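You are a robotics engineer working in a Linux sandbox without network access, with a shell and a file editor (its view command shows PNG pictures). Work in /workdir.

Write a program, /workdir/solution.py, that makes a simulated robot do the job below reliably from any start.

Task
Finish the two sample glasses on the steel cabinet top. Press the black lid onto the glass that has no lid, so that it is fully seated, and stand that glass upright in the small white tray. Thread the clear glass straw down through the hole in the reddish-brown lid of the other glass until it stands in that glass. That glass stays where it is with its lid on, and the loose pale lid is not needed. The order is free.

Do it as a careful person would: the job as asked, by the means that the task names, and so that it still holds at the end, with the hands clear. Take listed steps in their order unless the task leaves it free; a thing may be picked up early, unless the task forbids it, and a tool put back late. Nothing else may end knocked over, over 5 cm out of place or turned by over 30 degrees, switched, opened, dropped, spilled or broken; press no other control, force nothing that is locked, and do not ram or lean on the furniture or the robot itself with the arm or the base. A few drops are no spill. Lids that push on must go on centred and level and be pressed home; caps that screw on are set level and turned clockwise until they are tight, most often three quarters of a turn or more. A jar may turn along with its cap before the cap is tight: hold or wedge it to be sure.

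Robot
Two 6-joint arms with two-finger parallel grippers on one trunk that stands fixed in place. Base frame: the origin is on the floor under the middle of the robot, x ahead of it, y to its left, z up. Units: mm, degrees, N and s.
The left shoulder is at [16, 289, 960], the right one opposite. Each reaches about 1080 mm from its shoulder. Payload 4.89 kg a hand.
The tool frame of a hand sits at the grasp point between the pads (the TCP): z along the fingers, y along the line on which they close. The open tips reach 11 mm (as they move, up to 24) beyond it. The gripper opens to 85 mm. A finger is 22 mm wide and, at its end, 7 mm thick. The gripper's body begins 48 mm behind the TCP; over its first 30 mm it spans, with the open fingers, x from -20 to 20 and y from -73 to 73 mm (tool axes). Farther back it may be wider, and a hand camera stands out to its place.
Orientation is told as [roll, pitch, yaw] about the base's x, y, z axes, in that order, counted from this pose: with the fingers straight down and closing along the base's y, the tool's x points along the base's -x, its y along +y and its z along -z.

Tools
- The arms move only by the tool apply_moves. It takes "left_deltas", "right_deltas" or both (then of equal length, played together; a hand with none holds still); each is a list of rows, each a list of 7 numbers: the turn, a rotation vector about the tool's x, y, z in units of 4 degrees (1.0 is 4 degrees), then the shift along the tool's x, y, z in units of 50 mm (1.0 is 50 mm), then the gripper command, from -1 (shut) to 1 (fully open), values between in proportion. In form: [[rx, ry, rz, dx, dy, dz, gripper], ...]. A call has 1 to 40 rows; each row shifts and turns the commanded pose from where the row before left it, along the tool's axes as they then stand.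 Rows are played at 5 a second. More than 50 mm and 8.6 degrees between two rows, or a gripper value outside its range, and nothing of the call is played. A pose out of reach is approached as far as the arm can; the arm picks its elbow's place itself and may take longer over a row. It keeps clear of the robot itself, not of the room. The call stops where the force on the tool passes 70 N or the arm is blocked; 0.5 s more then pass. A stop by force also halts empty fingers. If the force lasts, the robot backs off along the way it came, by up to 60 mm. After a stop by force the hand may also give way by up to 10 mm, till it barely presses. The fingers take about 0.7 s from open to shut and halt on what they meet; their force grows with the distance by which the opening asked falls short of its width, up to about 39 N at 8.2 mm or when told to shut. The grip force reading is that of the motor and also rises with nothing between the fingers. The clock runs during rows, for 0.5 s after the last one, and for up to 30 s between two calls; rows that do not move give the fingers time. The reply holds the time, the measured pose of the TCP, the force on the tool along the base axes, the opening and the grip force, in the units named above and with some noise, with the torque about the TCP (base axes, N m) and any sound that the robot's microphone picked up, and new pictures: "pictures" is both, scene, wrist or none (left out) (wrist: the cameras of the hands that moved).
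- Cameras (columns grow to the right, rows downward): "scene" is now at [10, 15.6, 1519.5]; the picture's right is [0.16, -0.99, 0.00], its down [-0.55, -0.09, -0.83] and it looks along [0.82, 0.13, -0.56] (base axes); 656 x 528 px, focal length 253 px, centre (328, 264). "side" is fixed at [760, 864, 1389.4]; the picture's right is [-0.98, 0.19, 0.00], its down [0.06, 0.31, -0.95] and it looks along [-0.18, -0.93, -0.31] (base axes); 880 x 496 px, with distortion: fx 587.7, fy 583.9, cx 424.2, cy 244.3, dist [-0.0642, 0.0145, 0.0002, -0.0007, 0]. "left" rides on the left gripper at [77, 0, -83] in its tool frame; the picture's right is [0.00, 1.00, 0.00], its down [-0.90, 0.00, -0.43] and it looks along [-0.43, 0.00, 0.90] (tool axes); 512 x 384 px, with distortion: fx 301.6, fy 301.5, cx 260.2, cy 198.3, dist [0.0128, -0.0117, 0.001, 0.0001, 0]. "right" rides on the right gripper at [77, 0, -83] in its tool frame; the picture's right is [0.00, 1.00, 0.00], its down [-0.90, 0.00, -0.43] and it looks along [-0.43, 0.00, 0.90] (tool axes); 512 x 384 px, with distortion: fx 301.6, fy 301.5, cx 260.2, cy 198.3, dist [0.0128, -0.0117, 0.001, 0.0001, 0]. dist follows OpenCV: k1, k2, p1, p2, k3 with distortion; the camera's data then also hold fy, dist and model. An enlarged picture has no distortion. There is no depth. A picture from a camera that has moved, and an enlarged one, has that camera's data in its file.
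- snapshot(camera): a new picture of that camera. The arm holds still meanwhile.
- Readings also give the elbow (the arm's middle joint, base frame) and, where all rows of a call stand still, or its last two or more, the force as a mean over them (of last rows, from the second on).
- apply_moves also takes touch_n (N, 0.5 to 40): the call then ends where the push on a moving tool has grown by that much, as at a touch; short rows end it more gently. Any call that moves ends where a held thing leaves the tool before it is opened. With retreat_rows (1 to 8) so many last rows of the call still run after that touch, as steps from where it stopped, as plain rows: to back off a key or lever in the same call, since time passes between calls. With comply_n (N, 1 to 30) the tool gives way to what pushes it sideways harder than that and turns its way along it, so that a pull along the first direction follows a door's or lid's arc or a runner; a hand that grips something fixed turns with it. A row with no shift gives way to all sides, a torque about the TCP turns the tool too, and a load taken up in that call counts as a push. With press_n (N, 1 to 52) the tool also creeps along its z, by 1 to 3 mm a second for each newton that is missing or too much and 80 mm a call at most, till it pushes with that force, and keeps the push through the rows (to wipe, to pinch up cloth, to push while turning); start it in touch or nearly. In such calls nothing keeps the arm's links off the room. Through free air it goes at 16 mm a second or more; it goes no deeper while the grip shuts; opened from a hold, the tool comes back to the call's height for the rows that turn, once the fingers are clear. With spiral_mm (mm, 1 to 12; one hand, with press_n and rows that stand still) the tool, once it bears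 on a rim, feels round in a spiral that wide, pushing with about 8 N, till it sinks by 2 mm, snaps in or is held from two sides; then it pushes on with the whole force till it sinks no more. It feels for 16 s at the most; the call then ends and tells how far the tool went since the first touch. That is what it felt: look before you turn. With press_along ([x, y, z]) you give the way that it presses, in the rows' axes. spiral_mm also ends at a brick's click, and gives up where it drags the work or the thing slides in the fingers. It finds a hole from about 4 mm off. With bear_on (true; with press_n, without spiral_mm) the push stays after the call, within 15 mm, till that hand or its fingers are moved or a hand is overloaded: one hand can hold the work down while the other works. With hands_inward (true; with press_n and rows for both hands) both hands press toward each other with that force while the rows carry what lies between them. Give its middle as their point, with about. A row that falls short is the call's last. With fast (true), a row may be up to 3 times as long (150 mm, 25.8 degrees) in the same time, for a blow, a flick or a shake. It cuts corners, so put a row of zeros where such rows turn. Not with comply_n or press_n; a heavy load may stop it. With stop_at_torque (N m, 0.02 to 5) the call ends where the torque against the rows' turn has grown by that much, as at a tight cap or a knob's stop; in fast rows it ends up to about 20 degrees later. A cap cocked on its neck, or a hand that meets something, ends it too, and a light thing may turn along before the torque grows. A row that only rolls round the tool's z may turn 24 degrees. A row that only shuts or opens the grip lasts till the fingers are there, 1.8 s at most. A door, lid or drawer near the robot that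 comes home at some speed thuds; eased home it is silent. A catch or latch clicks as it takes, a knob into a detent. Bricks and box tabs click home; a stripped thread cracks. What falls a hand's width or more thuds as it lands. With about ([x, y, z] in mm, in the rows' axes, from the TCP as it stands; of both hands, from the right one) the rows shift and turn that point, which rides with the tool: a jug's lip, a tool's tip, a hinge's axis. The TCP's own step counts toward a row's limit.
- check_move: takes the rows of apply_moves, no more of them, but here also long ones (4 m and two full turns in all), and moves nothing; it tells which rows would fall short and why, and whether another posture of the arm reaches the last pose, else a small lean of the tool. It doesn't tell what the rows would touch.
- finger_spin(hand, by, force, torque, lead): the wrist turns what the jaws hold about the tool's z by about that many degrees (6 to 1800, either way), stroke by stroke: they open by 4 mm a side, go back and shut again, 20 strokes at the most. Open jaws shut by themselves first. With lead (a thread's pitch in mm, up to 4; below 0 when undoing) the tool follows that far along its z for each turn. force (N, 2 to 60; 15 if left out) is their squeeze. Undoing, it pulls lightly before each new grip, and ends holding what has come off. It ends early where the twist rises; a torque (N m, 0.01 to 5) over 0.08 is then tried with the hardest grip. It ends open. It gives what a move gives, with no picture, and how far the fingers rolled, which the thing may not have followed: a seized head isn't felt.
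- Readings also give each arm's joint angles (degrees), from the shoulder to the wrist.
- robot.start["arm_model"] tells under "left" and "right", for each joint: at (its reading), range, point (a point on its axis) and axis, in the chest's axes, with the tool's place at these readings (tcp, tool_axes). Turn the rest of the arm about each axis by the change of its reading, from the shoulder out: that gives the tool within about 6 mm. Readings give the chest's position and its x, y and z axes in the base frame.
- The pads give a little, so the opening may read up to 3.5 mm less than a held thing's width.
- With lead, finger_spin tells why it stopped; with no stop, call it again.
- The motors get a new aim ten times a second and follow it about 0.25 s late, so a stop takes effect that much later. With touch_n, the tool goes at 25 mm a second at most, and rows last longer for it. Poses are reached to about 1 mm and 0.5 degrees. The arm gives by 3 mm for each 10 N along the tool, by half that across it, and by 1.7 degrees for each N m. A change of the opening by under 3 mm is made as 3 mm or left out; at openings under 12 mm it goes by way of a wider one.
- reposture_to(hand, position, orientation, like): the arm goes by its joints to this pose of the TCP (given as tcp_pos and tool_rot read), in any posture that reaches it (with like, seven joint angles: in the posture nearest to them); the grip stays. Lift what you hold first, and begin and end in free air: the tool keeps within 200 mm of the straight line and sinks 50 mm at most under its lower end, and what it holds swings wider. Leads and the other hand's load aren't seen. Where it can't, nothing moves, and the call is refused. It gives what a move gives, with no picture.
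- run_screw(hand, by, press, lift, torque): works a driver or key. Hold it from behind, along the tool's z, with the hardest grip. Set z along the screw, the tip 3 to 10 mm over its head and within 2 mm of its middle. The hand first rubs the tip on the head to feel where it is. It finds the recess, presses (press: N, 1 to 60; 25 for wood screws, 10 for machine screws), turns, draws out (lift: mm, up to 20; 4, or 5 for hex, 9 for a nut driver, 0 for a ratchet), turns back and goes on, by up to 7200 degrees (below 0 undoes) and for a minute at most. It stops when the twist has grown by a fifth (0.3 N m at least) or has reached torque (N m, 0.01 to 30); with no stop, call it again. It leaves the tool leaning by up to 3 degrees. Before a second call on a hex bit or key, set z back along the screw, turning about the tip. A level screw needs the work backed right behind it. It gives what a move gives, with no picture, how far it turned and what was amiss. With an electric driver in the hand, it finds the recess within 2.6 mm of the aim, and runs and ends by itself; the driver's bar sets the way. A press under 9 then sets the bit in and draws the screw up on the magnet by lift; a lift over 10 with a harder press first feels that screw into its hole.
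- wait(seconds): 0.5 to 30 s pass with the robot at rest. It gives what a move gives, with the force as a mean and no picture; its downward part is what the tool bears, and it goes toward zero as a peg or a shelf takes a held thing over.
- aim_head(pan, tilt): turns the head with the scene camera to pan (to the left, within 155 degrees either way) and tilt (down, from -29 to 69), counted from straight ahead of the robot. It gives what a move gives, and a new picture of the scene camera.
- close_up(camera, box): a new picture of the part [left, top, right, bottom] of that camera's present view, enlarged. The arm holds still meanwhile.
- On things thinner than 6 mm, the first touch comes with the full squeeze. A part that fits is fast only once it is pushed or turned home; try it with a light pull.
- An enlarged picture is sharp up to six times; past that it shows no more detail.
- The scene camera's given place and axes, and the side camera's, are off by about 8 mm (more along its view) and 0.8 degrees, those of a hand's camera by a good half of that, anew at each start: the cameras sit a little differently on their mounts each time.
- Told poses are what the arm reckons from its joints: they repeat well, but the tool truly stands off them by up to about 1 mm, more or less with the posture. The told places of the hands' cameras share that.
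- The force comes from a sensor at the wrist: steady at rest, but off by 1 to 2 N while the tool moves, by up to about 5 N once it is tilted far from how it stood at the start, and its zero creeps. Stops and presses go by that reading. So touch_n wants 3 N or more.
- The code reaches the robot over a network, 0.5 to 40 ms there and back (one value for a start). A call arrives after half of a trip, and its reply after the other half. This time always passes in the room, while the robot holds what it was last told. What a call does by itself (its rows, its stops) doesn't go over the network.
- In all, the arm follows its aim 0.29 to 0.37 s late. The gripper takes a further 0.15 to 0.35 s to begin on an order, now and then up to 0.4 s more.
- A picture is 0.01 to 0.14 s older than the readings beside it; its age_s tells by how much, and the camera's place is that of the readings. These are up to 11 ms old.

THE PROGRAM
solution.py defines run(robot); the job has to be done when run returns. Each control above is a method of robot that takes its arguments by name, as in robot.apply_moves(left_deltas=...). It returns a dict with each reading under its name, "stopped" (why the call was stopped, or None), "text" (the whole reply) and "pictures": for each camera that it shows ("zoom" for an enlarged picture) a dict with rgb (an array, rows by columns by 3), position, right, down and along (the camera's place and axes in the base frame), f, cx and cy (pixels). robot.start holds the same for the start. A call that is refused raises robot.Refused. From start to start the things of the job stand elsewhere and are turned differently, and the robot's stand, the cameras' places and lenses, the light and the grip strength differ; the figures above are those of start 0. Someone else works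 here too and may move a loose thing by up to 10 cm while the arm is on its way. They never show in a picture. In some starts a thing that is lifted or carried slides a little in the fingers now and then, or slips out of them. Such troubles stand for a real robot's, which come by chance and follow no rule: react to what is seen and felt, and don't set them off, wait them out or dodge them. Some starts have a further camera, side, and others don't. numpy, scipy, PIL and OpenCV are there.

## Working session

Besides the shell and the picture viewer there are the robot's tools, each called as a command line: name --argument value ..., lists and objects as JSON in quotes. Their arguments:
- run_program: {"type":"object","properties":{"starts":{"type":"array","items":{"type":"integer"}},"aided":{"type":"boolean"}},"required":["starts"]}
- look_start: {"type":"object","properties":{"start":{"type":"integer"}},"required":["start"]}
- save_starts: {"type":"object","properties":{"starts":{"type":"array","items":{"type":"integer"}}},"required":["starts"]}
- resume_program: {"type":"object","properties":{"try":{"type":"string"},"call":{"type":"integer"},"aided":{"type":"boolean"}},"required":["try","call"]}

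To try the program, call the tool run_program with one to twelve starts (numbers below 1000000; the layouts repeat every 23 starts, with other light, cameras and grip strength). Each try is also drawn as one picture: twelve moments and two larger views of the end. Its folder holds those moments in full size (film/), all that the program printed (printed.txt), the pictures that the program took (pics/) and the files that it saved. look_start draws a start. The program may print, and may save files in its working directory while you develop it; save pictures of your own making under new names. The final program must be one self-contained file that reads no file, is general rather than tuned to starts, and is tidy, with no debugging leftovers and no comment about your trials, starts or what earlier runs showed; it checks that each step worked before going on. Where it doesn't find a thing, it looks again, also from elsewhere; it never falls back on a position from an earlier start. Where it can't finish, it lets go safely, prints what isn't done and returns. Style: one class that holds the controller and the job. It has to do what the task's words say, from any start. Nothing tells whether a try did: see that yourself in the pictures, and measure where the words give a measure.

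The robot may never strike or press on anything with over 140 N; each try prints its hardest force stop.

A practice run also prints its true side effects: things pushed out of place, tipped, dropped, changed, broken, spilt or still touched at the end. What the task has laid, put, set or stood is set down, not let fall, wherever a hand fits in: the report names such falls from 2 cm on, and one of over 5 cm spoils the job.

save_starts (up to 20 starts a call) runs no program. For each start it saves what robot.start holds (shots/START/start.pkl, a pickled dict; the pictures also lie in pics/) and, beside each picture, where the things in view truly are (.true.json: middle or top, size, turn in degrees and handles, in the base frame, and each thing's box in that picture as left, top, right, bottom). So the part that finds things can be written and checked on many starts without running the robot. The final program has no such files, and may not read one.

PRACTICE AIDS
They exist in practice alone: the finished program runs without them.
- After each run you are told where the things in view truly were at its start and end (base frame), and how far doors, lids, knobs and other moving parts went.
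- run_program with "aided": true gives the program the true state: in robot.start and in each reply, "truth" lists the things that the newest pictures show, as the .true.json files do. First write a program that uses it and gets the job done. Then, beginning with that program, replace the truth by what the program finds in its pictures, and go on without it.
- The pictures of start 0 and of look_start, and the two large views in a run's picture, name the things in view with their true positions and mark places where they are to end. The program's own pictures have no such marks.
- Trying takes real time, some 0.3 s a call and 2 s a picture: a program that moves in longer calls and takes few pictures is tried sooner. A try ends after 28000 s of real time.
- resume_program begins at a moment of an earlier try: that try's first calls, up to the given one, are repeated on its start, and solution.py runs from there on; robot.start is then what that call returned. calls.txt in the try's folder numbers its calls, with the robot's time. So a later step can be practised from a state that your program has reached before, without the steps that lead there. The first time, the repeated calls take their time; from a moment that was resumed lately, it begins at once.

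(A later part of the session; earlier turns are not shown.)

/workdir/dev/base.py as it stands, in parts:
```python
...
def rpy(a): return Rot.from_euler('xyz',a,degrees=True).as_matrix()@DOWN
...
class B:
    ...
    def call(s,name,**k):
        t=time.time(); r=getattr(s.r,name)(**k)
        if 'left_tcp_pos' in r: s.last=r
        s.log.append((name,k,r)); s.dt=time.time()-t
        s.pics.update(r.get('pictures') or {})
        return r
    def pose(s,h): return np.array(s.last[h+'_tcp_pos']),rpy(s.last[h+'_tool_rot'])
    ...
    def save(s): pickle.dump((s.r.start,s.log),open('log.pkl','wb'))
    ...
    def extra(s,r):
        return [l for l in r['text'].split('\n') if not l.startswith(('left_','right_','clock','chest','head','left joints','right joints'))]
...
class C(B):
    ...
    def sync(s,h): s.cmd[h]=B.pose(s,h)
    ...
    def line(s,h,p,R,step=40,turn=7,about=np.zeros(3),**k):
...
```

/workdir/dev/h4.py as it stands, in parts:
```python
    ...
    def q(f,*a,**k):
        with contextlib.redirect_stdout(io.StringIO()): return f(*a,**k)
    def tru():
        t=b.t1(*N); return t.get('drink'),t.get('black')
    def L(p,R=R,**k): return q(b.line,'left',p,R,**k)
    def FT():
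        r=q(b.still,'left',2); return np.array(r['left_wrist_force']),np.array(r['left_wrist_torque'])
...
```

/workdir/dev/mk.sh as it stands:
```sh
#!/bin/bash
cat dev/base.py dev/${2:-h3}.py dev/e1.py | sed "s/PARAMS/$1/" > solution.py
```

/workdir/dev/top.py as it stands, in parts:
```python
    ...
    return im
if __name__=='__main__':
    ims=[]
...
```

resume_program --try "runs/027_start8" --call 11 --aided true

```text
start 8: the program ran to its end; ended at 448 s after 392 calls; force stops 0; side effects: glass is still touched; black lid is still touched; picture: runs/082_start8/film.png
truly, at the start (base frame, mm): drinking glass middle [447.0, 127.0, 985.0], turned 84.0 degrees; white weighing tray top [595.0, 222.0, 913.0], turned 132.0 degrees; glass straw middle [682.0, -226.0, 915.0], turned -3.0 degrees; dark-lidded drinking glass middle [600.0, 50.0, 985.0], turned 148.0 degrees; dark bamboo lid middle [600.0, 50.0, 1058.0], turned 148.0 degrees; black plastic lid middle [460.0, -35.0, 927.0], turned -45.0 degrees
truly, at the end (base frame, mm): drinking glass middle [434.0, 113.0, 988.0], turned 96.0 degrees; white weighing tray top [595.0, 223.0, 913.0], turned 132.0 degrees; glass straw middle [682.0, -226.0, 915.0], turned -3.0 degrees; dark-lidded drinking glass middle [600.0, 50.0, 985.0], turned 148.0 degrees; black plastic lid middle [436.0, 114.0, 1081.0], turned -71.0 degrees; dark bamboo lid middle [600.0, 50.0, 1058.0], turned 148.0 degrees; weighing tray middle [595.0, 223.0, 917.0], turned 132.0 degrees; top supply cabinet drawer middle [618.0, 89.0, 779.0], slid to 0.0 (shut 0.0, open 475.0); second supply cabinet drawer middle [618.0, 89.0, 635.0], slid to 0.0 (shut 0.0, open 475.0)
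truly, parts that move: top supply cabinet drawer slides from 0 (shut) to 475 (open) mm: 0 at the start, 0 to 0 on the way, 0 at the end; second supply cabinet drawer slides from 0 (shut) to 475 (open) mm: 0 at the start, 0 to 0 on the way, 0 at the end
/3/-0.0/7,1 -48:-0.9/2/-0.0/7,1
    -63:-0.8/3/0.0/7,1 -78:-1.0/3/0.0/7,2 -93:-1.0/3/0.0/7,1 -107:-1.0/3/0.0/7,1 -123:-0.9/2/0.0/7,1 -136:-0.8/4/0.5/7,1 -151:-1.1/2/0.2/7,1 -166:-0.8/2/0.1/7,1
trial 6 2 1093.4 (([434.0, 113.0, 988.0], 7, 96.0), ([434.0, 112.0, 1082.0], 0, 49.0))
    -62:-0.2/4/0.1/7,0 -77:-0.5/3/0.1/7,1 -92:-0.5/4/0.0/7,1 -107:-0.5/4/0.1/7,1 -122:-0.5/4/0.1/7,1 -136:-0.8/4/0.1/7,0 -151:-0.7/4/0.1/7,0 -166:-0.6/3/0.1/7,0
    -153:-0.9/4/-0.1/7,1 -138:-1.0/4/-0.1/7,1 -123:-0.7/5/-0.1/7,1 -108:-0.6/4/-0.0/7,1 -93:-0.5/3/-0.0/7,1 -78:-1.1/2/-0.0/6,2 -63:-1.1/2/-0.0/6,2 -48:-1.1/2/-0.0/6,2
    -62:-0.8/2/0.0/6,2 -77:-1.0/2/0.1/6,2 -92:-0.9/2/0.1/6,2 -107:-0.7/3/0.0/7,2 -122:-0.6/4/0.0/7,1 -136:-1.0/3/0.1/7,1 -151:-0.8/4/0.1/7,1 -166:-0.6/4/0.1/7,1
trial 3 5 1092.6 (([434.0, 113.0, 988.0], 7, 96.0), ([434.0, 114.0, 1082.0], 1, 49.0))
    -62:-0.1/2/0.0/7,0 -77:-0.2/3/0.0/7,0 -92:-0.3/2/0.0/7,0 -107:-0.2/2/0.0/7,0 -122:-0.3/2/0.0/7,0 -137:-0.5/1/0.1/7,0 -152:-0.5/3/0.1/7,0 -167:-0.5/2/0.1/7,0
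    -152:-0.5/3/-0.1/7,0 -137:-0.6/2/-0.1/6,0 -122:-0.1/3/-0.0/7,0 -107:-0.1/3/-0.0/7,0 -92:0.0/2/-0.0/7,0 -77:-0.1/2/-0.0/7,0 -62:-0.1/3/-0.0/7,0 -47:-0.2/3/-0.0/7,0
    -62:0.0/3/0.0/7,0 -77:-0.1/2/0.0/7,1 -92:-0.2/2/0.0/7,1 -107:-0.3/2/0.0/7,0 -122:-0.4/2/0.1/7,1 -137:-0.4/2/0.1/6,1 -152:-0.2/2/0.1/7,1 -167:0.0/1/0.1/7,1
trial 4.5 5 1093.2 (([434.0, 113.0, 988.0], 7, 96.0), ([434.0, 114.0, 1082.0], 0, 49.0))
    -62:-0.6/4/0.1/7,1 -77:-0.4/5/0.0/7,1 -92:-0.3/3/0.0/7,0 -107:-0.6/4/0.0/6,1 -122:-0.6/4/0.1/6,0 -137:-0.9/1/0.1/6,0 -152:-1.0/2/0.1/6,0 -167:-0.8/2/0.1/6,0
    -152:-1.0/3/-0.1/6,0 -137:-0.9/3/-0.1/6,0 -122:-0.8/3/-0.0/6,1 -107:-0.8/3/-0.0/6,1 -92:-0.8/3/-0.0/6,1 -77:-0.7/2/-0.0/6,1 -62:-0.8/3/-0.0/6,1 -47:-0.8/2/-0.0/6,1
    -62:-0.7/2/0.0/6,1 -77:-0.8/2/0.0/6,1 -92:-0.6/2/0.0/6,1 -107:-0.7/3/0.0/6,1 -122:-0.6/2/0.0/6,1 -137:-0.9/2/0.1/6,0 -152:-1.1/2/0.1/6,0 -167:-1.0/2/0.1/6,0
trial 6 5 1092.0 (([434.0, 113.0, 988.0], 6, 96.0), ([433.0, 112.0, 1082.0], 0, 50.0))
    -61:-0.2/4/0.0/6,1 -76:-0.3/4/0.1/6,1 -91:-1.0/4/0.0/6,1 -106:-0.9/4/0.1/6,1 -121:-0.5/3/0.0/6,1 -136:-1.1/3/0.1/6,1 -151:-0.8/4/0.1/6,1 -166:-0.7/4/0.1/6,1
    -152:-1.0/4/-0.1/6,1 -137:-1.0/5/-0.1/6,1 -122:-0.6/4/-0.0/6,1 -107:-0.7/4/-0.1/6,1 -92:-0.8/4/-0.1/6,1 -76:-0.9/5/-0.0/6,1 -62:-1.0/4/-0.1/6,1 -47:-1.0/2/-0.0/6,1
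    -61:-1.2/4/0.0/6,1 -76:-1.2/4/0.0/6,2 -92:-1.2/3/0.1/5,1 -106:-0.8/4/0.0/6,1 -121:-0.9/4/0.1/6,1 -136:-1.2/3/0.1/6,1 -151:-1.1/4/0.1/6,1 -167:-1.0/4/0.1/6,1
```

```bash
cd /workdir; d=$(ls -d runs/*|tail -1); cat $d/printed.txt | head -12| cut -c1-250
```

```text
trial 3 2 1086.1 (([448.0, 127.0, 985.0], 0, 84.0), ([448.0, 127.0, 1076.0], 0, 15.0))
    -84:-0.2/2/0.1/0,0 -99:-0.2/2/0.0/0,0 -114:-0.2/1/0.0/0,0 -128:-0.2/3/0.0/0,0 -142:-0.1/2/0.1/1,0 -149:-0.4/2/0.6/0,1 -154:-0.4/3/1.1/0,1 -158:-0.5/3/1.1/1,2
    -157:-1.0/3/-1.1/0,1 -152:-1.2/-0/-0.9/0,2 -150:-1.0/2/-0.5/0,1 -148:-1.3/2/-0.9/0,1 -147:-1.2/2/-0.5/0,1 -143:-1.4/-1/-1.0/0,1 -141:-1.0/1/-0.6/0,0 -139:-1.4/2/-0.9/0,1
    -140:-1.2/1/0.5/0,0 -142:-1.2/1/1.2/0,0 -145:-1.1/1/0.8/0,1 -147:-1.2/1/1.3/0,2 -150:-0.8/0/1.2/0,1 -154:0.0/2/1.4/1,3 -156:0.6/2/1.2/1,3 -159:-0.3/2/1.1/1,4
trial 4.5 2 1094.4 (([434.0, 112.0, 988.0], 8, 96.0), ([435.0, 111.0, 1083.0], 0, 48.0))
    -62:-0.2/5/0.0/8,0 -77:-0.4/5/0.0/7,1 -92:-0.5/5/0.0/7,1 -106:-0.5/5/0.1/7,1 -123:-0.8/5/0.0/7,1 -136:-0.8/3/0.5/7,1 -151:-1.1/2/0.1/7,1 -166:-0.8/2/0.1/7,1
    -153:-1.2/3/-0.2/7,1 -138:-1.4/3/-0.1/7,1 -123:-0.9/3/-0.1/7,1 -108:-1.0/3/-0.1/7,1 -93:-1.0/3/-0.0/7,1 -78:-0.9/4/-0.0/7,1 -63:-1.0/3/-0.0/7,1 -48:-0.9/2/-0.0/7,1
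    -63:-0.8/3/0.0/7,1 -78:-1.0/3/0.0/7,2 -93:-1.0/3/0.0/7,1 -107:-1.0/3/0.0/7,1 -123:-0.9/2/0.0/7,1 -136:-0.8/4/0.5/7,1 -151:-1.1/2/0.2/7,1 -166:-0.8/2/0.1/7,1
trial 6 2 1093.4 (([434.0, 113.0, 988.0], 7, 96.0), ([434.0, 112.0, 1082.0], 0, 49.0))
    -62:-0.2/4/0.1/7,0 -77:-0.5/3/0.1/7,1 -92:-0.5/4/0.0/7,1 -107:-0.5/4/0.1/7,1 -122:-0.5/4/0.1/7,1 -136:-0.8/4/0.1/7,0 -151:-0.7/4/0.1/7,0 -166:-0.6/3/0.1/7,0
    -153:-0.9/4/-0.1/7,1 -138:-1.0/4/-0.1/7,1 -123:-0.7/5/-0.1/7,1 -108:-0.6/4/-0.0/7,1 -93:-0.5/3/-0.0/7,1 -78:-1.1/2/-0.0/6,2 -63:-1.1/2/-0.0/6,2 -48:-1.1/2/-0.0/6,2
    -62:-0.8/2/0.0/6,2 -77:-1.0/2/0.1/6,2 -92:-0.9/2/0.1/6,2 -107:-0.7/3/0.0/7,2 -122:-0.6/4/0.0/7,1 -136:-1.0/3/0.1/7,1 -151:-0.8/4/0.1/7,1 -166:-0.6/4/0.1/7,1
```

```bash
cd /workdir; cat > dev/e1.py <<'EOF'
    def twist(c,z,y0,y1,W,st=10):
        n=int(abs(y1-y0)/st+.5); out=[]
        for y in np.linspace(y0,y1,n+1)[1:]:
            r=L(c+[0,0,z],rpy([0,0,y]),turn=W); g,l=tru()
            print('%d rel %d: dz %.1f F %s T %s z %d tilt %d'%(y,l[2]-g[2],r['left_tcp_pos'][2]-z0,r['left_wrist_force'],r['left_wrist_torque'],l[0][2],l[1]),np.array(l[0][:2])-g[0][:2],(b.pose('left')[0]-G0)[:2])
            if abs(r['left_wrist_torque'][2])>0.9: break
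    R2=rpy([0,-70,80]); q(b.line,'right',G0+[0,-0.7,1020]-5*R2[:,2],R2,turn=3,step=2)
    g,l=tru(); c=np.array([g[0][0]-0.3,g[0][1]+0.7,0.]); print(g,l)
    L(c+[0,0,1095],rpy([0,0,90])); L(c+[0,0,1075],rpy([0,0,90]),step=0.5,touch_n=3); z0=b.pose('left')[0][2]
    twist(c,z0-1.5,90,-170,2)
EOF
dev/mk.sh "" h4
```

```text
(no output)
```

resume_program --try "runs/027_start8" --call 11 --aided true

```text
start 8: the program ran to its end; ended at 44 s after 16 calls; force stops 0; side effects: glass is still touched; black lid is still touched; picture: runs/083_start8/film.png
truly, at the start (base frame, mm): drinking glass middle [447.0, 127.0, 985.0], turned 84.0 degrees; white weighing tray top [595.0, 222.0, 913.0], turned 132.0 degrees; glass straw middle [682.0, -226.0, 915.0], turned -3.0 degrees; dark-lidded drinking glass middle [600.0, 50.0, 985.0], turned 148.0 degrees; dark bamboo lid middle [600.0, 50.0, 1058.0], turned 148.0 degrees; black plastic lid middle [460.0, -35.0, 927.0], turned -45.0 degrees
truly, at the end (base frame, mm): drinking glass middle [446.0, 125.0, 985.0], turned 102.0 degrees; white weighing tray top [595.0, 222.0, 913.0], turned 132.0 degrees; glass straw middle [682.0, -226.0, 915.0], turned -3.0 degrees; dark-lidded drinking glass middle [600.0, 50.0, 985.0], turned 148.0 degrees; black plastic lid middle [446.0, 125.0, 1075.0], turned -10.0 degrees; dark bamboo lid middle [600.0, 50.0, 1058.0], turned 148.0 degrees; weighing tray middle [595.0, 222.0, 917.0], turned 132.0 degrees; top supply cabinet drawer middle [618.0, 89.0, 779.0], slid to 0.0 (shut 0.0, open 475.0); second supply cabinet drawer middle [618.0, 89.0, 635.0], slid to 0.0 (shut 0.0, open 475.0)
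truly, parts that move: top supply cabinet drawer slides from 0 (shut) to 475 (open) mm: 0 at the start, 0 to 0 on the way, 0 at the end; second supply cabinet drawer slides from 0 (shut) to 475 (open) mm: 0 at the start, 0 to 0 on the way, 0 at the end
([448.0, 126.0, 985.0], 0, 119.0) ([447.0, 127.0, 1189.0], 0, -45.0)
80 rel -84: dz -0.3 F [0.2, -0.5, 3.5] T [-0.05, -0.17, 0.02] z 1075 tilt 0 [0. 0.] [-0.4 -1.4]
70 rel -92: dz -0.4 F [-0.4, -1.5, 3.5] T [0.07, 0.0, 0.51] z 1075 tilt 1 [-1.  0.] [-0.1 -1.6]
60 rel -97: dz -0.4 F [0.8, -2.7, 3.6] T [-0.05, 0.11, 0.62] z 1075 tilt 1 [-1.  0.] [-0.1 -1.7]
50 rel -103: dz -0.2 F [1.0, -4.4, 3.7] T [-0.05, 0.09, 0.52] z 1075 tilt 1 [0. 0.] [-0.4 -2.2]
40 rel -108: dz -0.3 F [1.8, -4.8, 3.9] T [-0.15, -0.06, 0.71] z 1075 tilt 1 [0. 0.] [-0.3 -2.3]
30 rel -112: dz -0.4 F [3.8, -2.8, 1.7] T [-0.07, -0.13, 1.03] z 1075 tilt 1 [0. 0.] [ 1.  -1.8]
```

```bash
cd /workdir; cat > dev/e1.py <<'EOF'
    F0,W,A,NS=PARAMS
    g,l=tru(); c=np.array([g[0][0]-0.3,g[0][1]+0.7,0.])
    L(c+[0,0,1095],rpy([0,0,0])); L(c+[0,0,1075],rpy([0,0,0]),step=0.5,touch_n=3); z0=b.pose('left')[0][2]
    sg=1
    for k in range(NS):
        out=[]
        for j in range(2):
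            r=b.call('apply_moves',left_deltas=[[0,0,sg*W/4,0,0,0,-1]]*int(A/2/W),press_n=F0); g,l=tru()
            out.append('rel %d g %d dz %.1f F %.0f Tz %.1f z %d tilt %d |'%(l[2]-g[2],g[2],r['left_tcp_pos'][2]-z0,r['left_wrist_force'][2],r['left_wrist_torque'][2],l[0][2],l[1]))
        print(*out); sg=-sg
        if l[0][2]<=1072: print('SUCCESS'); break
EOF
dev/mk.sh "3,2,48,20" h4
```

```text
(no output)
```

resume_program --try "runs/027_start8" --call 11 --aided true

```text
start 8: the program ran to its end; ended at 152 s after 83 calls; force stops 0; side effects: glass is still touched; black lid is still touched; picture: runs/084_start8/film.png
truly, at the start (base frame, mm): drinking glass middle [447.0, 127.0, 985.0], turned 84.0 degrees; white weighing tray top [595.0, 222.0, 913.0], turned 132.0 degrees; glass straw middle [682.0, -226.0, 915.0], turned -3.0 degrees; dark-lidded drinking glass middle [600.0, 50.0, 985.0], turned 148.0 degrees; dark bamboo lid middle [600.0, 50.0, 1058.0], turned 148.0 degrees; black plastic lid middle [460.0, -35.0, 927.0], turned -45.0 degrees
truly, at the end (base frame, mm): drinking glass middle [446.0, 126.0, 985.0], turned 106.0 degrees; white weighing tray top [595.0, 222.0, 913.0], turned 132.0 degrees; glass straw middle [682.0, -226.0, 915.0], turned -3.0 degrees; dark-lidded drinking glass middle [600.0, 50.0, 985.0], turned 148.0 degrees; black plastic lid middle [445.0, 126.0, 1074.0], turned -56.0 degrees; dark bamboo lid middle [600.0, 50.0, 1058.0], turned 148.0 degrees; weighing tray middle [595.0, 222.0, 917.0], turned 132.0 degrees; top supply cabinet drawer middle [618.0, 89.0, 779.0], slid to 0.0 (shut 0.0, open 475.0); second supply cabinet drawer middle [618.0, 89.0, 635.0], slid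 to 0.0 (shut 0.0, open 475.0)
truly, parts that move: top supply cabinet drawer slides from 0 (shut) to 475 (open) mm: 0 at the start, 0 to 0 on the way, 0 at the end; second supply cabinet drawer slides from 0 (shut) to 475 (open) mm: 0 at the start, 0 to 0 on the way, 0 at the end
rel -148 g 81 dz -0.2 F 2 Tz 0.9 z 1075 tilt 0 | rel -156 g 65 dz -0.3 F 4 Tz 1.1 z 1075 tilt 1 |
rel -151 g 75 dz -0.4 F 1 Tz -1.0 z 1075 tilt 1 | rel -147 g 92 dz -1.1 F 2 Tz -0.4 z 1075 tilt 1 |
rel -150 g 75 dz -0.9 F 2 Tz 0.6 z 1075 tilt 1 | rel -156 g 60 dz -1.2 F 2 Tz 1.1 z 1075 tilt 2 |
rel -152 g 74 dz -1.6 F 2 Tz -1.0 z 1075 tilt 2 | rel -149 g 95 dz -1.7 F 3 Tz -0.4 z 1075 tilt 1 |
rel -155 g 83 dz -1.4 F 4 Tz 1.1 z 1075 tilt 2 | rel -157 g 63 dz -1.1 F 3 Tz 1.5 z 1075 tilt 3 |
rel -156 g 78 dz -1.2 F 3 Tz -1.1 z 1075 tilt 2 | rel -153 g 98 dz -1.9 F 2 Tz -0.8 z 1075 tilt 2 |
rel -155 g 82 dz -1.9 F 2 Tz 1.0 z 1075 tilt 3 | rel -158 g 64 dz -1.4 F 2 Tz 1.5 z 1075 tilt 3 |
rel -156 g 78 dz -1.6 F 2 Tz -1.1 z 1075 tilt 2 | rel -153 g 98 dz -2.3 F 5 Tz -0.8 z 1074 tilt 2 |
rel -161 g 87 dz -2.4 F 4 Tz 1.2 z 1074 tilt 3 | rel -162 g 65 dz -2.1 F 2 Tz 1.1 z 1075 tilt 4 |
rel -159 g 79 dz -2.7 F 3 Tz -1.2 z 1074 tilt 3 | rel -158 g 102 dz -2.5 F 2 Tz -1.1 z 1074 tilt 3 |
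rel -161 g 88 dz -2.2 F 2 Tz 1.1 z 1074 tilt 3 | rel -164 g 67 dz -1.9 F 2 Tz 1.2 z 1075 tilt 3 |
rel -162 g 83 dz -2.4 F 2 Tz -0.9 z 1075 tilt 2 | rel -159 g 104 dz -2.3 F 3 Tz -1.1 z 1075 tilt 2 |
rel -161 g 89 dz -2.0 F 2 Tz 1.3 z 1075 tilt 2 | rel -165 g 70 dz -1.4 F 4 Tz 1.0 z 1075 tilt 2 |
rel -162 g 84 dz -1.9 F -0 Tz -0.9 z 1075 tilt 2 | rel -160 g 104 dz -2.2 F 3 Tz -1.2 z 1075 tilt 2 |
rel -162 g 90 dz -1.6 F 2 Tz 1.3 z 1075 tilt 1 | rel -166 g 70 dz -1.7 F 4 Tz 0.9 z 1075 tilt 2 |
rel -163 g 85 dz -2.0 F 2 Tz -0.9 z 1075 tilt 2 | rel -160 g 105 dz -2.2 F 3 Tz -1.2 z 1075 tilt 2 |
rel -163 g 90 dz -2.0 F 4 Tz 1.3 z 1075 tilt 2 | rel -165 g 69 dz -1.6 F 2 Tz 1.0 z 1075 tilt 2 |
rel -164 g 86 dz -2.2 F 3 Tz -0.8 z 1075 tilt 2 | rel -162 g 107 dz -2.6 F 3 Tz -1.0 z 1075 tilt 1 |
rel -164 g 92 dz -2.5 F 4 Tz 1.3 z 1075 tilt 1 | rel -167 g 71 dz -2.3 F 2 Tz 0.7 z 1075 tilt 2 |
rel -164 g 86 dz -2.9 F 1 Tz -0.8 z 1074 tilt 1 | rel -162 g 106 dz -3.2 F 2 Tz -1.1 z 1074 tilt 1 |
```

```bash
cd /workdir; sed -n 11,22p runs/084_start8/calls.txt; cat > dev/e1.py <<'EOF'
    b.sync('left'); p,Rk=b.pose('left'); print(p,b.last['left_tool_rot'],b.last['left_wrist_torque'],tru())
    Tz=b.last['left_wrist_torque'][2]
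    Rk=Rk@Rot.from_rotvec([0,0,-np.radians(Tz*1.7)]).as_matrix(); L(p,Rk); print(FT(),tru())
    q(b.grip,'left',1); print(tru()); L(p+[0,0,50],Rk); g,l=tru(); c=np.array([l[0][0],l[0][1]+1,0])
    q(b.grip,'left',PARAMS); print(b.last['left_grip_width'])
    L(c+[0,0,1120]); L(c+[0,0,1100],step=1,touch_n=3); z0=b.pose('left')[0][2]
    for d in (3,6,10,14,18,22,25,27,29):
        r=L(c+[0,0,z0-d],step=1); F,T=FT(); print(d,b.pose('left')[0]-c-[0,0,z0],b.last['left_tool_rot'],F,T,b.last['left_grip_width'],tru(),b.extra(r)[:1])
        if r['stopped']: break
EOF
dev/mk.sh "0.0" h4
```

```text
11 22.0 s apply_moves
12 22.0 s snapshot
13 23.2 s apply_moves
14 28.3 s apply_moves
15 31.3 s apply_moves
16 31.3 s snapshot
17 34.4 s apply_moves
18 34.4 s snapshot
19 37.4 s apply_moves
20 37.5 s snapshot
21 40.5 s apply_moves
22 40.5 s snapshot
```

resume_program --try "runs/084_start8" --call 18 --aided true

```text
start 8: the program ran to its end; ended at 72 s after 38 calls; force stops 0; side effects: glass is still touched; black lid is still touched; picture: runs/085_start8/film.png
truly, at the start (base frame, mm): drinking glass middle [447.0, 127.0, 985.0], turned 84.0 degrees; white weighing tray top [595.0, 222.0, 913.0], turned 132.0 degrees; glass straw middle [682.0, -226.0, 915.0], turned -3.0 degrees; dark-lidded drinking glass middle [600.0, 50.0, 985.0], turned 148.0 degrees; dark bamboo lid middle [600.0, 50.0, 1058.0], turned 148.0 degrees; black plastic lid middle [460.0, -35.0, 927.0], turned -45.0 degrees
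truly, at the end (base frame, mm): drinking glass middle [448.0, 126.0, 985.0], turned 66.0 degrees; white weighing tray top [595.0, 222.0, 913.0], turned 132.0 degrees; glass straw middle [682.0, -226.0, 915.0], turned -3.0 degrees; dark-lidded drinking glass middle [600.0, 50.0, 985.0], turned 148.0 degrees; black plastic lid middle [447.0, 127.0, 1073.0], turned -87.0 degrees; dark bamboo lid middle [600.0, 50.0, 1058.0], turned 148.0 degrees; weighing tray middle [595.0, 222.0, 917.0], turned 132.0 degrees; top supply cabinet drawer middle [618.0, 89.0, 779.0], slid to 0.0 (shut 0.0, open 475.0); second supply cabinet drawer middle [618.0, 89.0, 635.0], slid to 0.0 (shut 0.0, open 475.0)
truly, parts that move: top supply cabinet drawer slides from 0 (shut) to 475 (open) mm: 0 at the start, 0 to 0 on the way, 0 at the end; second supply cabinet drawer slides from 0 (shut) to 475 (open) mm: 0 at the start, 0 to 0 on the way, 0 at the end
[ 447.3  126.2 1085.6] [-0.2, -0.2, -45.9] [-0.02, 0.02, 1.09] (([447.0, 126.0, 985.0], 0, 65.0), ([447.0, 127.0, 1075.0], 1, -91.0))
(array([-0.8, -3. ,  1.8]), array([-0.19, -0.09,  0.35])) (([447.0, 126.0, 985.0], 0, 66.0), ([447.0, 127.0, 1075.0], 1, -90.0))
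(([446.0, 126.0, 985.0], 0, 67.0), ([447.0, 126.0, 1075.0], 1, -89.0))
42.5
3 [ 0.1  0.1 -0.4] [0.0, -0.2, -0.2] [-1.5 -0.3  6.1] [-0.19 -0.03 -0.02] 42.9 (([446.0, 126.0, 985.0], 0, 67.0), ([447.0, 126.0, 1075.0], 1, -87.0)) []
6 [-0.1 -0.3 -0.8] [-0.2, -0.4, -0.1] [-2.5 -0.2 12.7] [-0.3  -0.03 -0.03] 43.3 (([446.0, 126.0, 985.0], 0, 67.0), ([447.0, 126.0, 1075.0], 1, -87.0)) []
10 [-0.8 -1.2 -0.8] [-0.6, -0.9, -0.2] [-3.9 -1.7 21.6] [-0.09 -0.25 -0.02] 40.3 (([446.0, 126.0, 985.0], 0, 67.0), ([446.0, 126.0, 1075.0], 2, -87.0)) []
14 [-0.8 -0.8 -1.2] [-0.9, -1.1, -0.2] [-6.3 -2.5 28.6] [-0.18 -0.3  -0.01] 41.1 (([447.0, 126.0, 985.0], 0, 67.0), ([447.0, 126.0, 1074.0], 2, -87.0)) []
18 [-0.6 -1.5 -3.3] [-0.4, -1.0, -0.1] [-6.7 -2.1 32.6] [-0.03 -0.15 -0.18] 49.6 (([447.0, 126.0, 985.0], 0, 67.0), ([447.0, 126.0, 1074.0], 3, -87.0)) []
22 [-0.7 -1.  -1.8] [-0.9, -1.5, -0.2] [-11.1   1.6  49.5] [-0.17 -0.42 -0.13] 41.1 (([447.0, 126.0, 985.0], 1, 67.0), ([447.0, 126.0, 1074.0], 4, -87.0)) []
25 [-1.1 -1.9 -3.8] [-0.7, -1.7, -0.2] [-9.8 -5.3 46.1] [-0.19 -0.5   0.01] 48.1 (([447.0, 126.0, 985.0], 0, 66.0), ([447.0, 127.0, 1073.0], 4, -87.0)) []
27 [-0.9 -1.8 -4.3] [-0.7, -2.0, -0.2] [-9.9 -5.  49. ] [-0.19 -0.46  0.04] 50.0 (([447.0, 126.0, 985.0], 1, 66.0), ([447.0, 127.0, 1073.0], 5, -87.0)) []
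29 [-0.9 -2.2 -4.4] [-0.4, -1.9, -0.2] [-10.7  -5.3  54.4] [-0.06 -0.49  0.06] 49.6 (([448.0, 126.0, 985.0], 0, 66.0), ([447.0, 127.0, 1073.0], 5, -87.0)) []
```

```bash
cd /workdir; cat > dev/e1.py <<'EOF'
    b.sync('left'); b.sync('right'); p,Rk=b.pose('left')
    L(p+[0,0,12],Rk,step=2); q(b.grip,'left',1); q(b.grip,'right',1); print(tru())
    g,l=tru(); c=np.array([g[0][0],g[0][1],0.])
    def tw(tag):
        L(c+[0,1,1073]); q(b.grip,'left',-1); print(tag,b.last['right_grip_width'],b.last['right_grip_force'],b.last['right_wrist_force'],tru())
        out=[]
        for y in list(range(-4,-33,-4)):
            r=L(c+[0,1,1073],rpy([0,0,y]),turn=1); g,l=tru(); out.append('%d: g%d l%d T%.2f w%.1f t%d'%(y,g[2],l[2],r['left_wrist_torque'][2],r['right_grip_width'],g[1]))
        print(*out,sep=' | '); q(b.grip,'left',1); q(b.grip,'right',1); L(c+[0,1,1073])
    for pitch,zz,d in ((-70,1020,-5),(-70,1020,3),(-80,1015,5),(-80,1015,10),(-80,1015,14)):
        g,l=tru(); c=np.array([g[0][0],g[0][1],0.])
        Rr=rpy([0,pitch,45]); q(b.line,'right',c+[0,0,zz]+d*Rr[:,2],Rr,step=5,turn=3); q(b.grip,'right',-1); tw((pitch,zz,d))
    g,l=tru(); c=np.array([g[0][0],g[0][1],0.])
    L(c+[0,1,1073]); q(b.grip,'left',-1); L(c+[0,1,1120],step=10); print(FT(),tru())
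EOF
dev/mk.sh "0.0" h4
```

```text
(no output)
```

resume_program --try "runs/072_start8" --call 130 --aided true

```text
start 8: the program ran to its end; ended at 301 s after 136 calls; force stops 0; side effects: black lid is still touched; picture: runs/086_start8/film.png
truly, at the start (base frame, mm): drinking glass middle [447.0, 127.0, 985.0], turned 84.0 degrees; white weighing tray top [595.0, 222.0, 913.0], turned 132.0 degrees; glass straw middle [682.0, -226.0, 915.0], turned -3.0 degrees; dark-lidded drinking glass middle [600.0, 50.0, 985.0], turned 148.0 degrees; dark bamboo lid middle [600.0, 50.0, 1058.0], turned 148.0 degrees; black plastic lid middle [460.0, -35.0, 927.0], turned -45.0 degrees
truly, at the end (base frame, mm): drinking glass middle [437.0, 130.0, 1031.0], turned 19.0 degrees; white weighing tray top [595.0, 222.0, 913.0], turned 132.0 degrees; glass straw middle [682.0, -226.0, 915.0], turned -3.0 degrees; dark-lidded drinking glass middle [600.0, 50.0, 985.0], turned 148.0 degrees; black plastic lid middle [437.0, 130.0, 1112.0], turned 166.0 degrees; dark bamboo lid middle [600.0, 50.0, 1058.0], turned 148.0 degrees; weighing tray middle [595.0, 222.0, 917.0], turned 132.0 degrees; top supply cabinet drawer middle [618.0, 89.0, 779.0], slid to 0.0 (shut 0.0, open 475.0); second supply cabinet drawer middle [618.0, 89.0, 635.0], slid to 0.0 (shut 0.0, open 475.0)
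truly, parts that move: top supply cabinet drawer slides from 0 (shut) to 475 (open) mm: 0 at the start, 0 to 0 on the way, 0 at the end; second supply cabinet drawer slides from 0 (shut) to 475 (open) mm: 0 at the start, 0 to 0 on the way, 0 at the end
(([442.0, 121.0, 985.0], 0, 66.0), ([442.0, 121.0, 1067.0], 0, -93.0))
(-70, 1020, -5) 68.1 29.6 [4.2, -0.3, 2.3] (([443.0, 123.0, 985.0], 1, 68.0), ([444.0, 123.0, 1067.0], 1, -91.0))
-4: g66 l-93 T0.87 w68.1 t1 | -8: g66 l-94 T0.98 w68.1 t0 | -12: g66 l-95 T0.96 w68.1 t0 | -16: g65 l-96 T1.21 w68.1 t0 | -20: g65 l-98 T1.36 w68.1 t0 | -24: g65 l-100 T1.63 w68.1 t0 | -28: g64 l-103 T1.77 w68.1 t1 | -32: g64 l-105 T1.75 w68.1 t1
(-70, 1020, 3) 68.8 30.9 [-1.9, -1.1, 2.5] (([442.0, 124.0, 985.0], 0, 63.0), ([442.0, 124.0, 1067.0], 0, -106.0))
-4: g61 l-109 T0.97 w68.8 t0 | -8: g60 l-111 T1.30 w68.8 t0 | -12: g59 l-114 T1.45 w68.8 t0 | -16: g58 l-116 T1.19 w68.8 t0 | -20: g57 l-118 T1.20 w68.8 t0 | -24: g56 l-120 T1.26 w68.8 t0 | -28: g54 l-123 T1.79 w68.8 t0 | -32: g52 l-126 T2.18 w69.2 t0
(-80, 1015, 5) 68.5 31.1 [-0.6, 3.2, 3.2] (([438.0, 126.0, 985.0], 0, 54.0), ([438.0, 126.0, 1067.0], 0, -124.0))
-4: g52 l-127 T0.72 w68.5 t0 | -8: g49 l-131 T0.69 w68.1 t0 | -12: g46 l-135 T0.56 w67.3 t0 | -16: g44 l-138 T1.06 w67.3 t0 | -20: g42 l-142 T1.19 w67.7 t1 | -24: g41 l-145 T1.34 w67.7 t1 | -28: g40 l-148 T1.38 w68.1 t1 | -32: g39 l-150 T1.28 w68.1 t1
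(-80, 1015, 10) 67.7 30.3 [0.6, 3.5, 3.0] (([436.0, 126.0, 985.0], 0, 43.0), ([436.0, 126.0, 1067.0], 0, -147.0))
-4: g42 l-149 T0.84 w67.7 t0 | -8: g41 l-152 T1.14 w67.7 t0 | -12: g41 l-154 T1.20 w67.7 t0 | -16: g41 l-155 T1.05 w67.7 t0 | -20: g40 l-157 T1.20 w67.7 t0 | -24: g40 l-160 T1.19 w67.7 t1 | -28: g38 l-164 T1.09 w68.1 t1 | -32: g35 l-168 T1.10 w68.5 t1
(-80, 1015, 14) 68.5 30.9 [-0.7, 2.2, 2.5] (([436.0, 128.0, 985.0], 0, 38.0), ([436.0, 128.0, 1067.0], 0, -166.0))
-4: g36 l-168 T0.79 w68.5 t0 | -8: g34 l-172 T1.01 w68.5 t0 | -12: g31 l-176 T0.94 w68.8 t0 | -16: g28 l-180 T0.88 w68.5 t0 | -20: g26 l176 T0.71 w68.5 t0 | -24: g22 l172 T0.52 w68.1 t0 | -28: g19 l168 T0.69 w67.3 t0 | -32: g17 l165 T1.19 w67.3 t0
(array([-0.3, -0.6, -2.4]), array([ 0.08, -0.06,  0.  ])) (([437.0, 130.0, 1031.0], 0, 19.0), ([437.0, 130.0, 1112.0], 0, 166.0))
```

```bash
cd /workdir; cat > dev/e1.py <<'EOF'
    b.sync('left'); p,Rk=b.pose('left'); y0=b.last['left_tool_rot'][2]; print(p,b.last['left_tool_rot'],b.last['left_wrist_torque'],tru())
    def show(tag):
        F,T=FT(); g,l=tru(); print(tag,b.pose('left')[0]-p,b.last['left_tool_rot'][2],F,T,'g',g[2],'rel',l[2]-g[2],l[0][2],l[1],b.last['right_tool_rot'][2])
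    for d in (-1,0,1,2,3,4,5,6,7,8,6,5,4):
        L(p+[0,0,-1],rpy([0,0,y0+d]),turn=1); show(d)
    for z in (0,1,2,3,4,5,6,8,10):
        L(p+[0,0,z],rpy([0,0,y0+4]),turn=1,step=1); show(('z',z))
EOF
dev/mk.sh "0.0" h4
```

```text
(no output)
```

resume_program --try "runs/084_start8" --call 16 --aided true

```text
start 8: the program ran to its end; ended at 76 s after 67 calls; force stops 0; side effects: glass is still touched; black lid is still touched; picture: runs/087_start8/film.png
truly, at the start (base frame, mm): drinking glass middle [447.0, 127.0, 985.0], turned 84.0 degrees; white weighing tray top [595.0, 222.0, 913.0], turned 132.0 degrees; glass straw middle [682.0, -226.0, 915.0], turned -3.0 degrees; dark-lidded drinking glass middle [600.0, 50.0, 985.0], turned 148.0 degrees; dark bamboo lid middle [600.0, 50.0, 1058.0], turned 148.0 degrees; black plastic lid middle [460.0, -35.0, 927.0], turned -45.0 degrees
truly, at the end (base frame, mm): drinking glass middle [448.0, 127.0, 985.0], turned 82.0 degrees; white weighing tray top [595.0, 222.0, 913.0], turned 132.0 degrees; glass straw middle [682.0, -226.0, 915.0], turned -3.0 degrees; dark-lidded drinking glass middle [600.0, 50.0, 985.0], turned 148.0 degrees; black plastic lid middle [448.0, 127.0, 1084.0], turned -65.0 degrees; dark bamboo lid middle [600.0, 50.0, 1058.0], turned 148.0 degrees; weighing tray middle [595.0, 222.0, 917.0], turned 132.0 degrees; top supply cabinet drawer middle [618.0, 89.0, 779.0], slid to 0.0 (shut 0.0, open 475.0); second supply cabinet drawer middle [618.0, 89.0, 635.0], slid to 0.0 (shut 0.0, open 475.0)
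truly, parts that move: top supply cabinet drawer slides from 0 (shut) to 475 (open) mm: 0 at the start, 0 to 0 on the way, 0 at the end; second supply cabinet drawer slides from 0 (shut) to 475 (open) mm: 0 at the start, 0 to 0 on the way, 0 at the end
[ 448.2  126.6 1085.7] [-0.1, 0.0, -22.4] [0.08, -0.1, 0.91] (([448.0, 127.0, 985.0], 0, 81.0), ([448.0, 127.0, 1075.0], 0, -67.0))
-1 [-0.2  0.  -0.2] -24.7 [-0.5 -1.   4.3] [ 0.1  -0.11  0.16] g 82.0 rel -152.0 1075.0 1 44.8
0 [-0.4 -0.1 -0.3] -24.5 [-1.  -0.6  4.1] [ 0.07 -0.13 -0.16] g 82.0 rel -151.0 1075.0 1 45.3
1 [-0.4  0.  -0.2] -23.8 [-1.2 -0.5  4.4] [ 0.12 -0.21 -0.25] g 83.0 rel -152.0 1075.0 1 45.6
2 [-0.5  0.1 -0.3] -22.9 [-1.3  0.   4.3] [ 0.03 -0.14 -0.25] g 83.0 rel -151.0 1075.0 1 45.6
3 [-0.6  0.2 -0.1] -21.5 [-0.1 -0.4  4.2] [ 0.03 -0.07 -0.17] g 83.0 rel -149.0 1075.0 1 45.5
4 [-0.5  0.2  0. ] -20.2 [-0.4 -0.7  4.5] [ 0.06 -0.09 -0.12] g 82.0 rel -147.0 1075.0 1 45.3
5 [-0.6  0.2 -0.1] -19.2 [-0.7 -0.6  4.5] [ 0.02 -0.1  -0.01] g 82.0 rel -146.0 1075.0 1 45.1
6 [-0.6  0.1 -0.1] -18.4 [-0.2 -0.9  4.4] [ 0.12 -0.08 -0.09] g 83.0 rel -146.0 1075.0 1 45.3
7 [-0.6  0.1 -0.1] -17.6 [-0.5 -1.   4.1] [ 0.11 -0.12 -0.32] g 83.0 rel -146.0 1075.0 1 45.6
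8 [-0.7  0.3 -0.1] -16.6 [-0.4 -0.8  5. ] [ 0.21 -0.03 -0.27] g 83.0 rel -145.0 1075.0 1 45.6
6 [-0.6  0.1 -0.2] -17.8 [-0.4 -1.5  4.4] [ 0.13 -0.03  0.13] g 82.0 rel -145.0 1075.0 1 44.8
5 [-0.6  0.2 -0.2] -18.6 [-0.5 -1.2  4.7] [ 0.33 -0.05  0.26] g 82.0 rel -146.0 1075.0 1 44.7
4 [-0.4  0.1 -0.2] -19.5 [-0.5 -1.8  4. ] [ 0.15 -0.15  0.27] g 82.0 rel -146.0 1075.0 1 44.5
('z', 0) [-0.4  0.1 -0.1] -19.6 [-0.2 -1.7  1.9] [ 0.16 -0.11  0.24] g 82.0 rel -147.0 1075.0 1 44.7
('z', 1) [-0.4  0.1  0. ] -19.6 [-0.4 -1.3 -1.1] [ 0.09 -0.03  0.25] g 82.0 rel -147.0 1075.0 1 44.8
('z', 2) [-0.4  0.1  0.3] -19.9 [-0.3 -1.1 -3.8] [ 0.1  -0.02  0.23] g 82.0 rel -147.0 1075.0 1 44.8
('z', 3) [-0.4  0.1  2. ] -20.3 [-0.1 -0.3 -1.4] [ 0.03 -0.03  0.  ] g 82.0 rel -147.0 1077.0 1 45.1
('z', 4) [-0.4  0.2  2.8] -20.3 [-0.2 -0.3 -1.4] [ 0.03 -0.04  0.01] g 82.0 rel -147.0 1078.0 1 45.1
('z', 5) [-0.1  0.1  3.8] -20.3 [-0.1  0.  -1.7] [ 0.   -0.02  0.01] g 82.0 rel -147.0 1079.0 1 45.1
('z', 6) [-0.5  0.1  4.8] -20.3 [-0.6 -0.2 -1.3] [ 0.02 -0.08  0.02] g 82.0 rel -147.0 1080.0 1 45.1
('z', 8) [-0.3 -0.1  6.7] -20.3 [-0.2 -0.5 -1.6] [ 0.06 -0.01  0.  ] g 82.0 rel -147.0 1082.0 1 45.1
('z', 10) [-0.3  0.2  9.2] -20.3 [-0.6 -0.3 -2. ] [ 0.05 -0.08 -0.02] g 82.0 rel -147.0 1084.0 1 45.1
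```

```bash
cd /workdir; cat > dev/e1.py <<'EOF'
    F0,W,ST,Y1=PARAMS
    q(b.grip,'right',1); q(b.line,'right',G0+[0,-0.7,1020]+3*ax,RR); q(b.grip,'right',-1)
    g,l=tru(); c=np.array([g[0][0]-0.3,g[0][1]+0.7,0.]); print(g,l)
    L(c+[0,0,1095],rpy([0,0,0])); L(c+[0,0,1075],rpy([0,0,0]),step=0.5,touch_n=3); z0=b.pose('left')[0][2]
    log=[]
    for y in np.arange(0,Y1,-ST):
        z=b.pose('left')[0][2]-F0/2.2 if y==0 else z+0.3*(b.last['left_wrist_force'][2]+1.2-F0)/2.2
        r=L(c+[0,0,z],rpy([0,0,y]),turn=W); g,l=tru()
        log.append([y,r['left_tcp_pos'][2]-z0,*r['left_wrist_force'],*r['left_wrist_torque'],g[2],l[2],l[0][2],l[1],*(np.array(r['left_tcp_pos'])-c)[:2],*r['left_tool_rot'][:2]])
        if l[0][2]<=1072: print('SUCCESS'); break
    np.save('log.npy',np.array(log))
EOF
dev/mk.sh "5,0.5,1.5,-170" h4
cat > dev/pl.py <<'EOF'
import numpy as np,cv2,sys,glob
def plot(series,x,fn='/tmp/p.png',W=1300,H=130):
    ims=[]
    for name,ys in series:
        im=np.full((H,W,3),255,np.uint8); ys=np.atleast_2d(ys); lo,hi=ys.min(),ys.max()+1e-6
        X=60+(x-x.min())/(np.ptp(x))*(W-70)
        if lo<0<hi: y0=int(H-8-(0-lo)/(hi-lo)*(H-16)); cv2.line(im,(60,y0),(W,y0),(200,200,200))
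        for y,c in zip(ys,[(200,0,0),(0,0,220),(0,140,0)]):
            cv2.polylines(im,[np.stack([X,H-8-(y-lo)/(hi-lo)*(H-16)],1).astype(np.int32)],False,c,1,cv2.LINE_AA)
        cv2.putText(im,'%.2f'%hi,(0,12),0,.4,(0,0,0)); cv2.putText(im,'%.2f'%lo,(0,H-4),0,.4,(0,0,0)); cv2.putText(im,name,(0,H//2),0,.45,(0,0,0)); im[-1]=0
        ims.append(im)
    im=np.full((20,W,3),255,np.uint8)
    for v in np.linspace(x.min(),x.max(),11): cv2.putText(im,'%.0f'%v,(int(50+(v-x.min())/np.ptp(x)*(W-80)),14),0,.4,(0,0,0))
    cv2.imwrite(fn,np.vstack(ims+[im]))
if __name__=='__main__':
    d=sorted(glob.glob('runs/*'))[-1]; a=np.load(glob.glob(d+'/**/log.npy',recursive=True)[0]).T
    rel=(a[9]-a[8]); rel=np.unwrap(rel,period=360)
    plot([('dz',a[1]),('Fxy',a[2:4]),('Fz',a[4]),('Txy',a[5:7]),('Tz',a[7]),('g,rel',np.array([a[8]-a[8,0],rel-rel[0]])),('z,tilt',np.array([a[10]-1075,a[11]]))],np.arange(a.shape[1]).astype(float))
EOF
```

```text
(no output)
```

resume_program --try "runs/027_start8" --call 11 --aided true

```text
start 8: the program ran to its end; ended at 190 s after 234 calls; force stops 0; side effects: glass is still touched; black lid is still touched; picture: runs/088_start8/film.png
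truly, at the start (base frame, mm): drinking glass middle [447.0, 127.0, 985.0], turned 84.0 degrees; white weighing tray top [595.0, 222.0, 913.0], turned 132.0 degrees; glass straw middle [682.0, -226.0, 915.0], turned -3.0 degrees; dark-lidded drinking glass middle [600.0, 50.0, 985.0], turned 148.0 degrees; dark bamboo lid middle [600.0, 50.0, 1058.0], turned 148.0 degrees; black plastic lid middle [460.0, -35.0, 927.0], turned -45.0 degrees
truly, at the end (base frame, mm): drinking glass middle [448.0, 127.0, 985.0], turned 83.0 degrees; white weighing tray top [595.0, 222.0, 913.0], turned 132.0 degrees; glass straw middle [682.0, -226.0, 915.0], turned -3.0 degrees; dark-lidded drinking glass middle [600.0, 50.0, 985.0], turned 148.0 degrees; black plastic lid middle [447.0, 128.0, 1075.0], turned 144.0 degrees; dark bamboo lid middle [600.0, 50.0, 1058.0], turned 148.0 degrees; weighing tray middle [595.0, 222.0, 917.0], turned 132.0 degrees; top supply cabinet drawer middle [618.0, 89.0, 779.0], slid to 0.0 (shut 0.0, open 475.0); second supply cabinet drawer middle [618.0, 89.0, 635.0], slid to 0.0 (shut 0.0, open 475.0)
truly, parts that move: top supply cabinet drawer slides from 0 (shut) to 475 (open) mm: 0 at the start, 0 to 0 on the way, 0 at the end; second supply cabinet drawer slides from 0 (shut) to 475 (open) mm: 0 at the start, 0 to 0 on the way, 0 at the end
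([448.0, 127.0, 985.0], 0, 84.0) ([446.0, 127.0, 1189.0], 0, -45.0)
```

```bash
cd /workdir; python3 dev/pl.py
```

```text
(no output)
```

View /tmp/p.png

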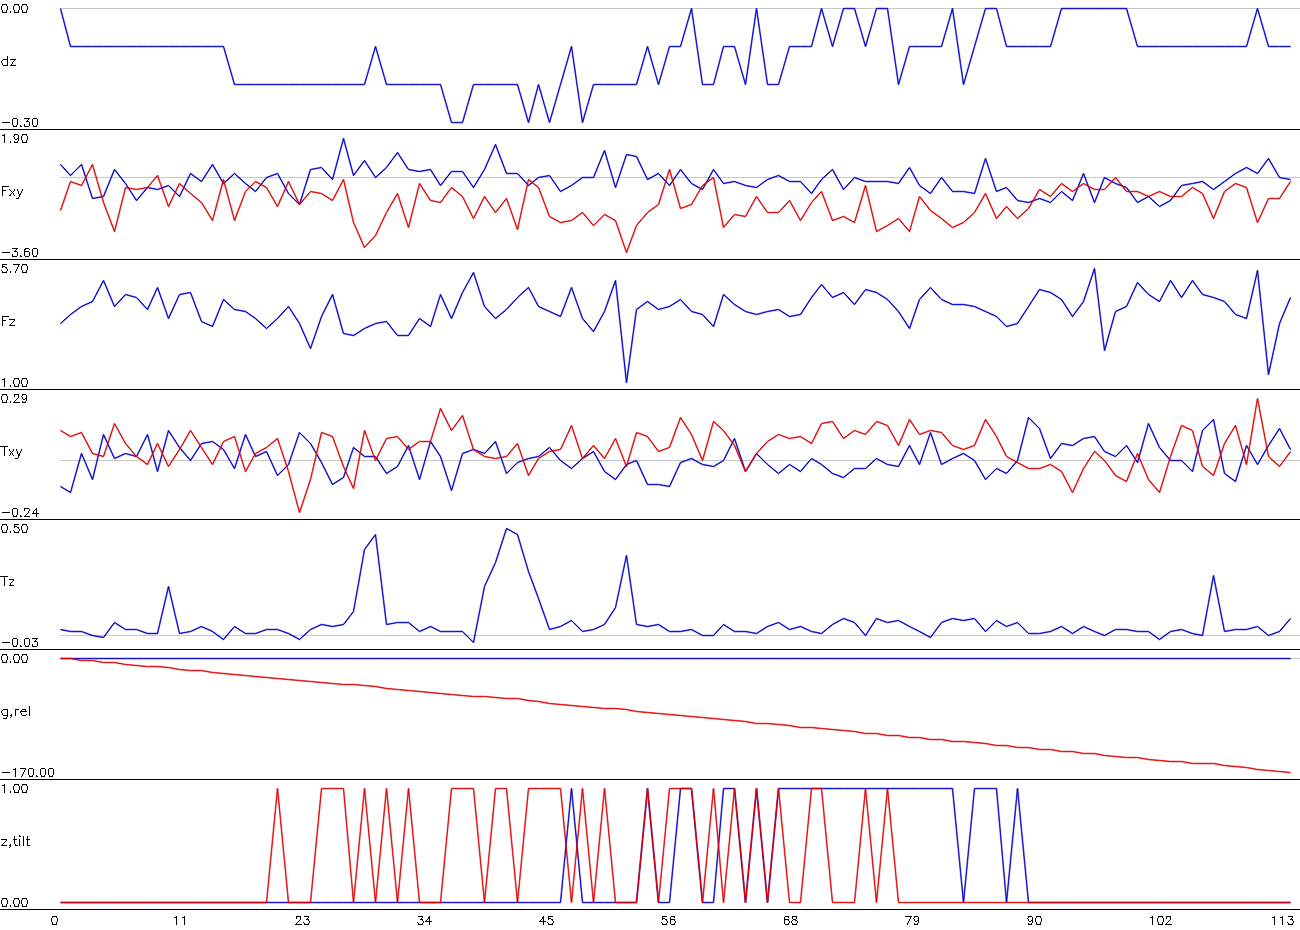

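```bash
cd /workdir; cat > dev/e1.py <<'EOF'
    AL,F0,W,ST,Y0,Y1,PRE=PARAMS
    q(b.grip,'right',1); q(b.line,'right',G0+[0,-0.7,1020]+3*ax,RR); q(b.grip,'right',-1)
    g,l=tru(); c=np.array([g[0][0]-0.3,g[0][1]+0.7,0.]); print(g,l)
    a=np.array([0,0,27.])
    def P(y,z,off,al=AL,**k):
        Rk=Rot.from_euler('z',y,degrees=True).as_matrix()@rpy([-al,0,0]); low=Rot.from_euler('z',y,degrees=True).apply([0,1,0])
        return L(c+[0,0,z]+off*low-Rk@a,Rk,about=a,**k)
    def zp(): p,Rk=b.pose('left'); return (p+Rk@a)[2]
    P(Y0,1066,-2); P(Y0,1050,-2,step=0.5,touch_n=3); z0=1059.
    z=zp()-1.2; print('touch',zp()); P(Y0,z,-2); P(Y0,z,PRE,step=0.5); print(FT(),zp(),tru())
    log=[]
    for y in np.arange(Y0,Y1,-ST):
        z=z+0.4*(b.last['left_wrist_force'][2]+1.2-F0)/2.2
        r=P(y,z,PRE,turn=W); g,l=tru()
        log.append([y,zp()-z0,*r['left_wrist_force'],*r['left_wrist_torque'],g[2],l[2],l[0][2],l[1]])
        if l[0][2]<=1071: print('SUCCESS',y); break
    np.save('log.npy',np.array(log))
EOF
dev/mk.sh "2,6,1,3,90,-150,0.5" h4
```

```text
(no output)
```

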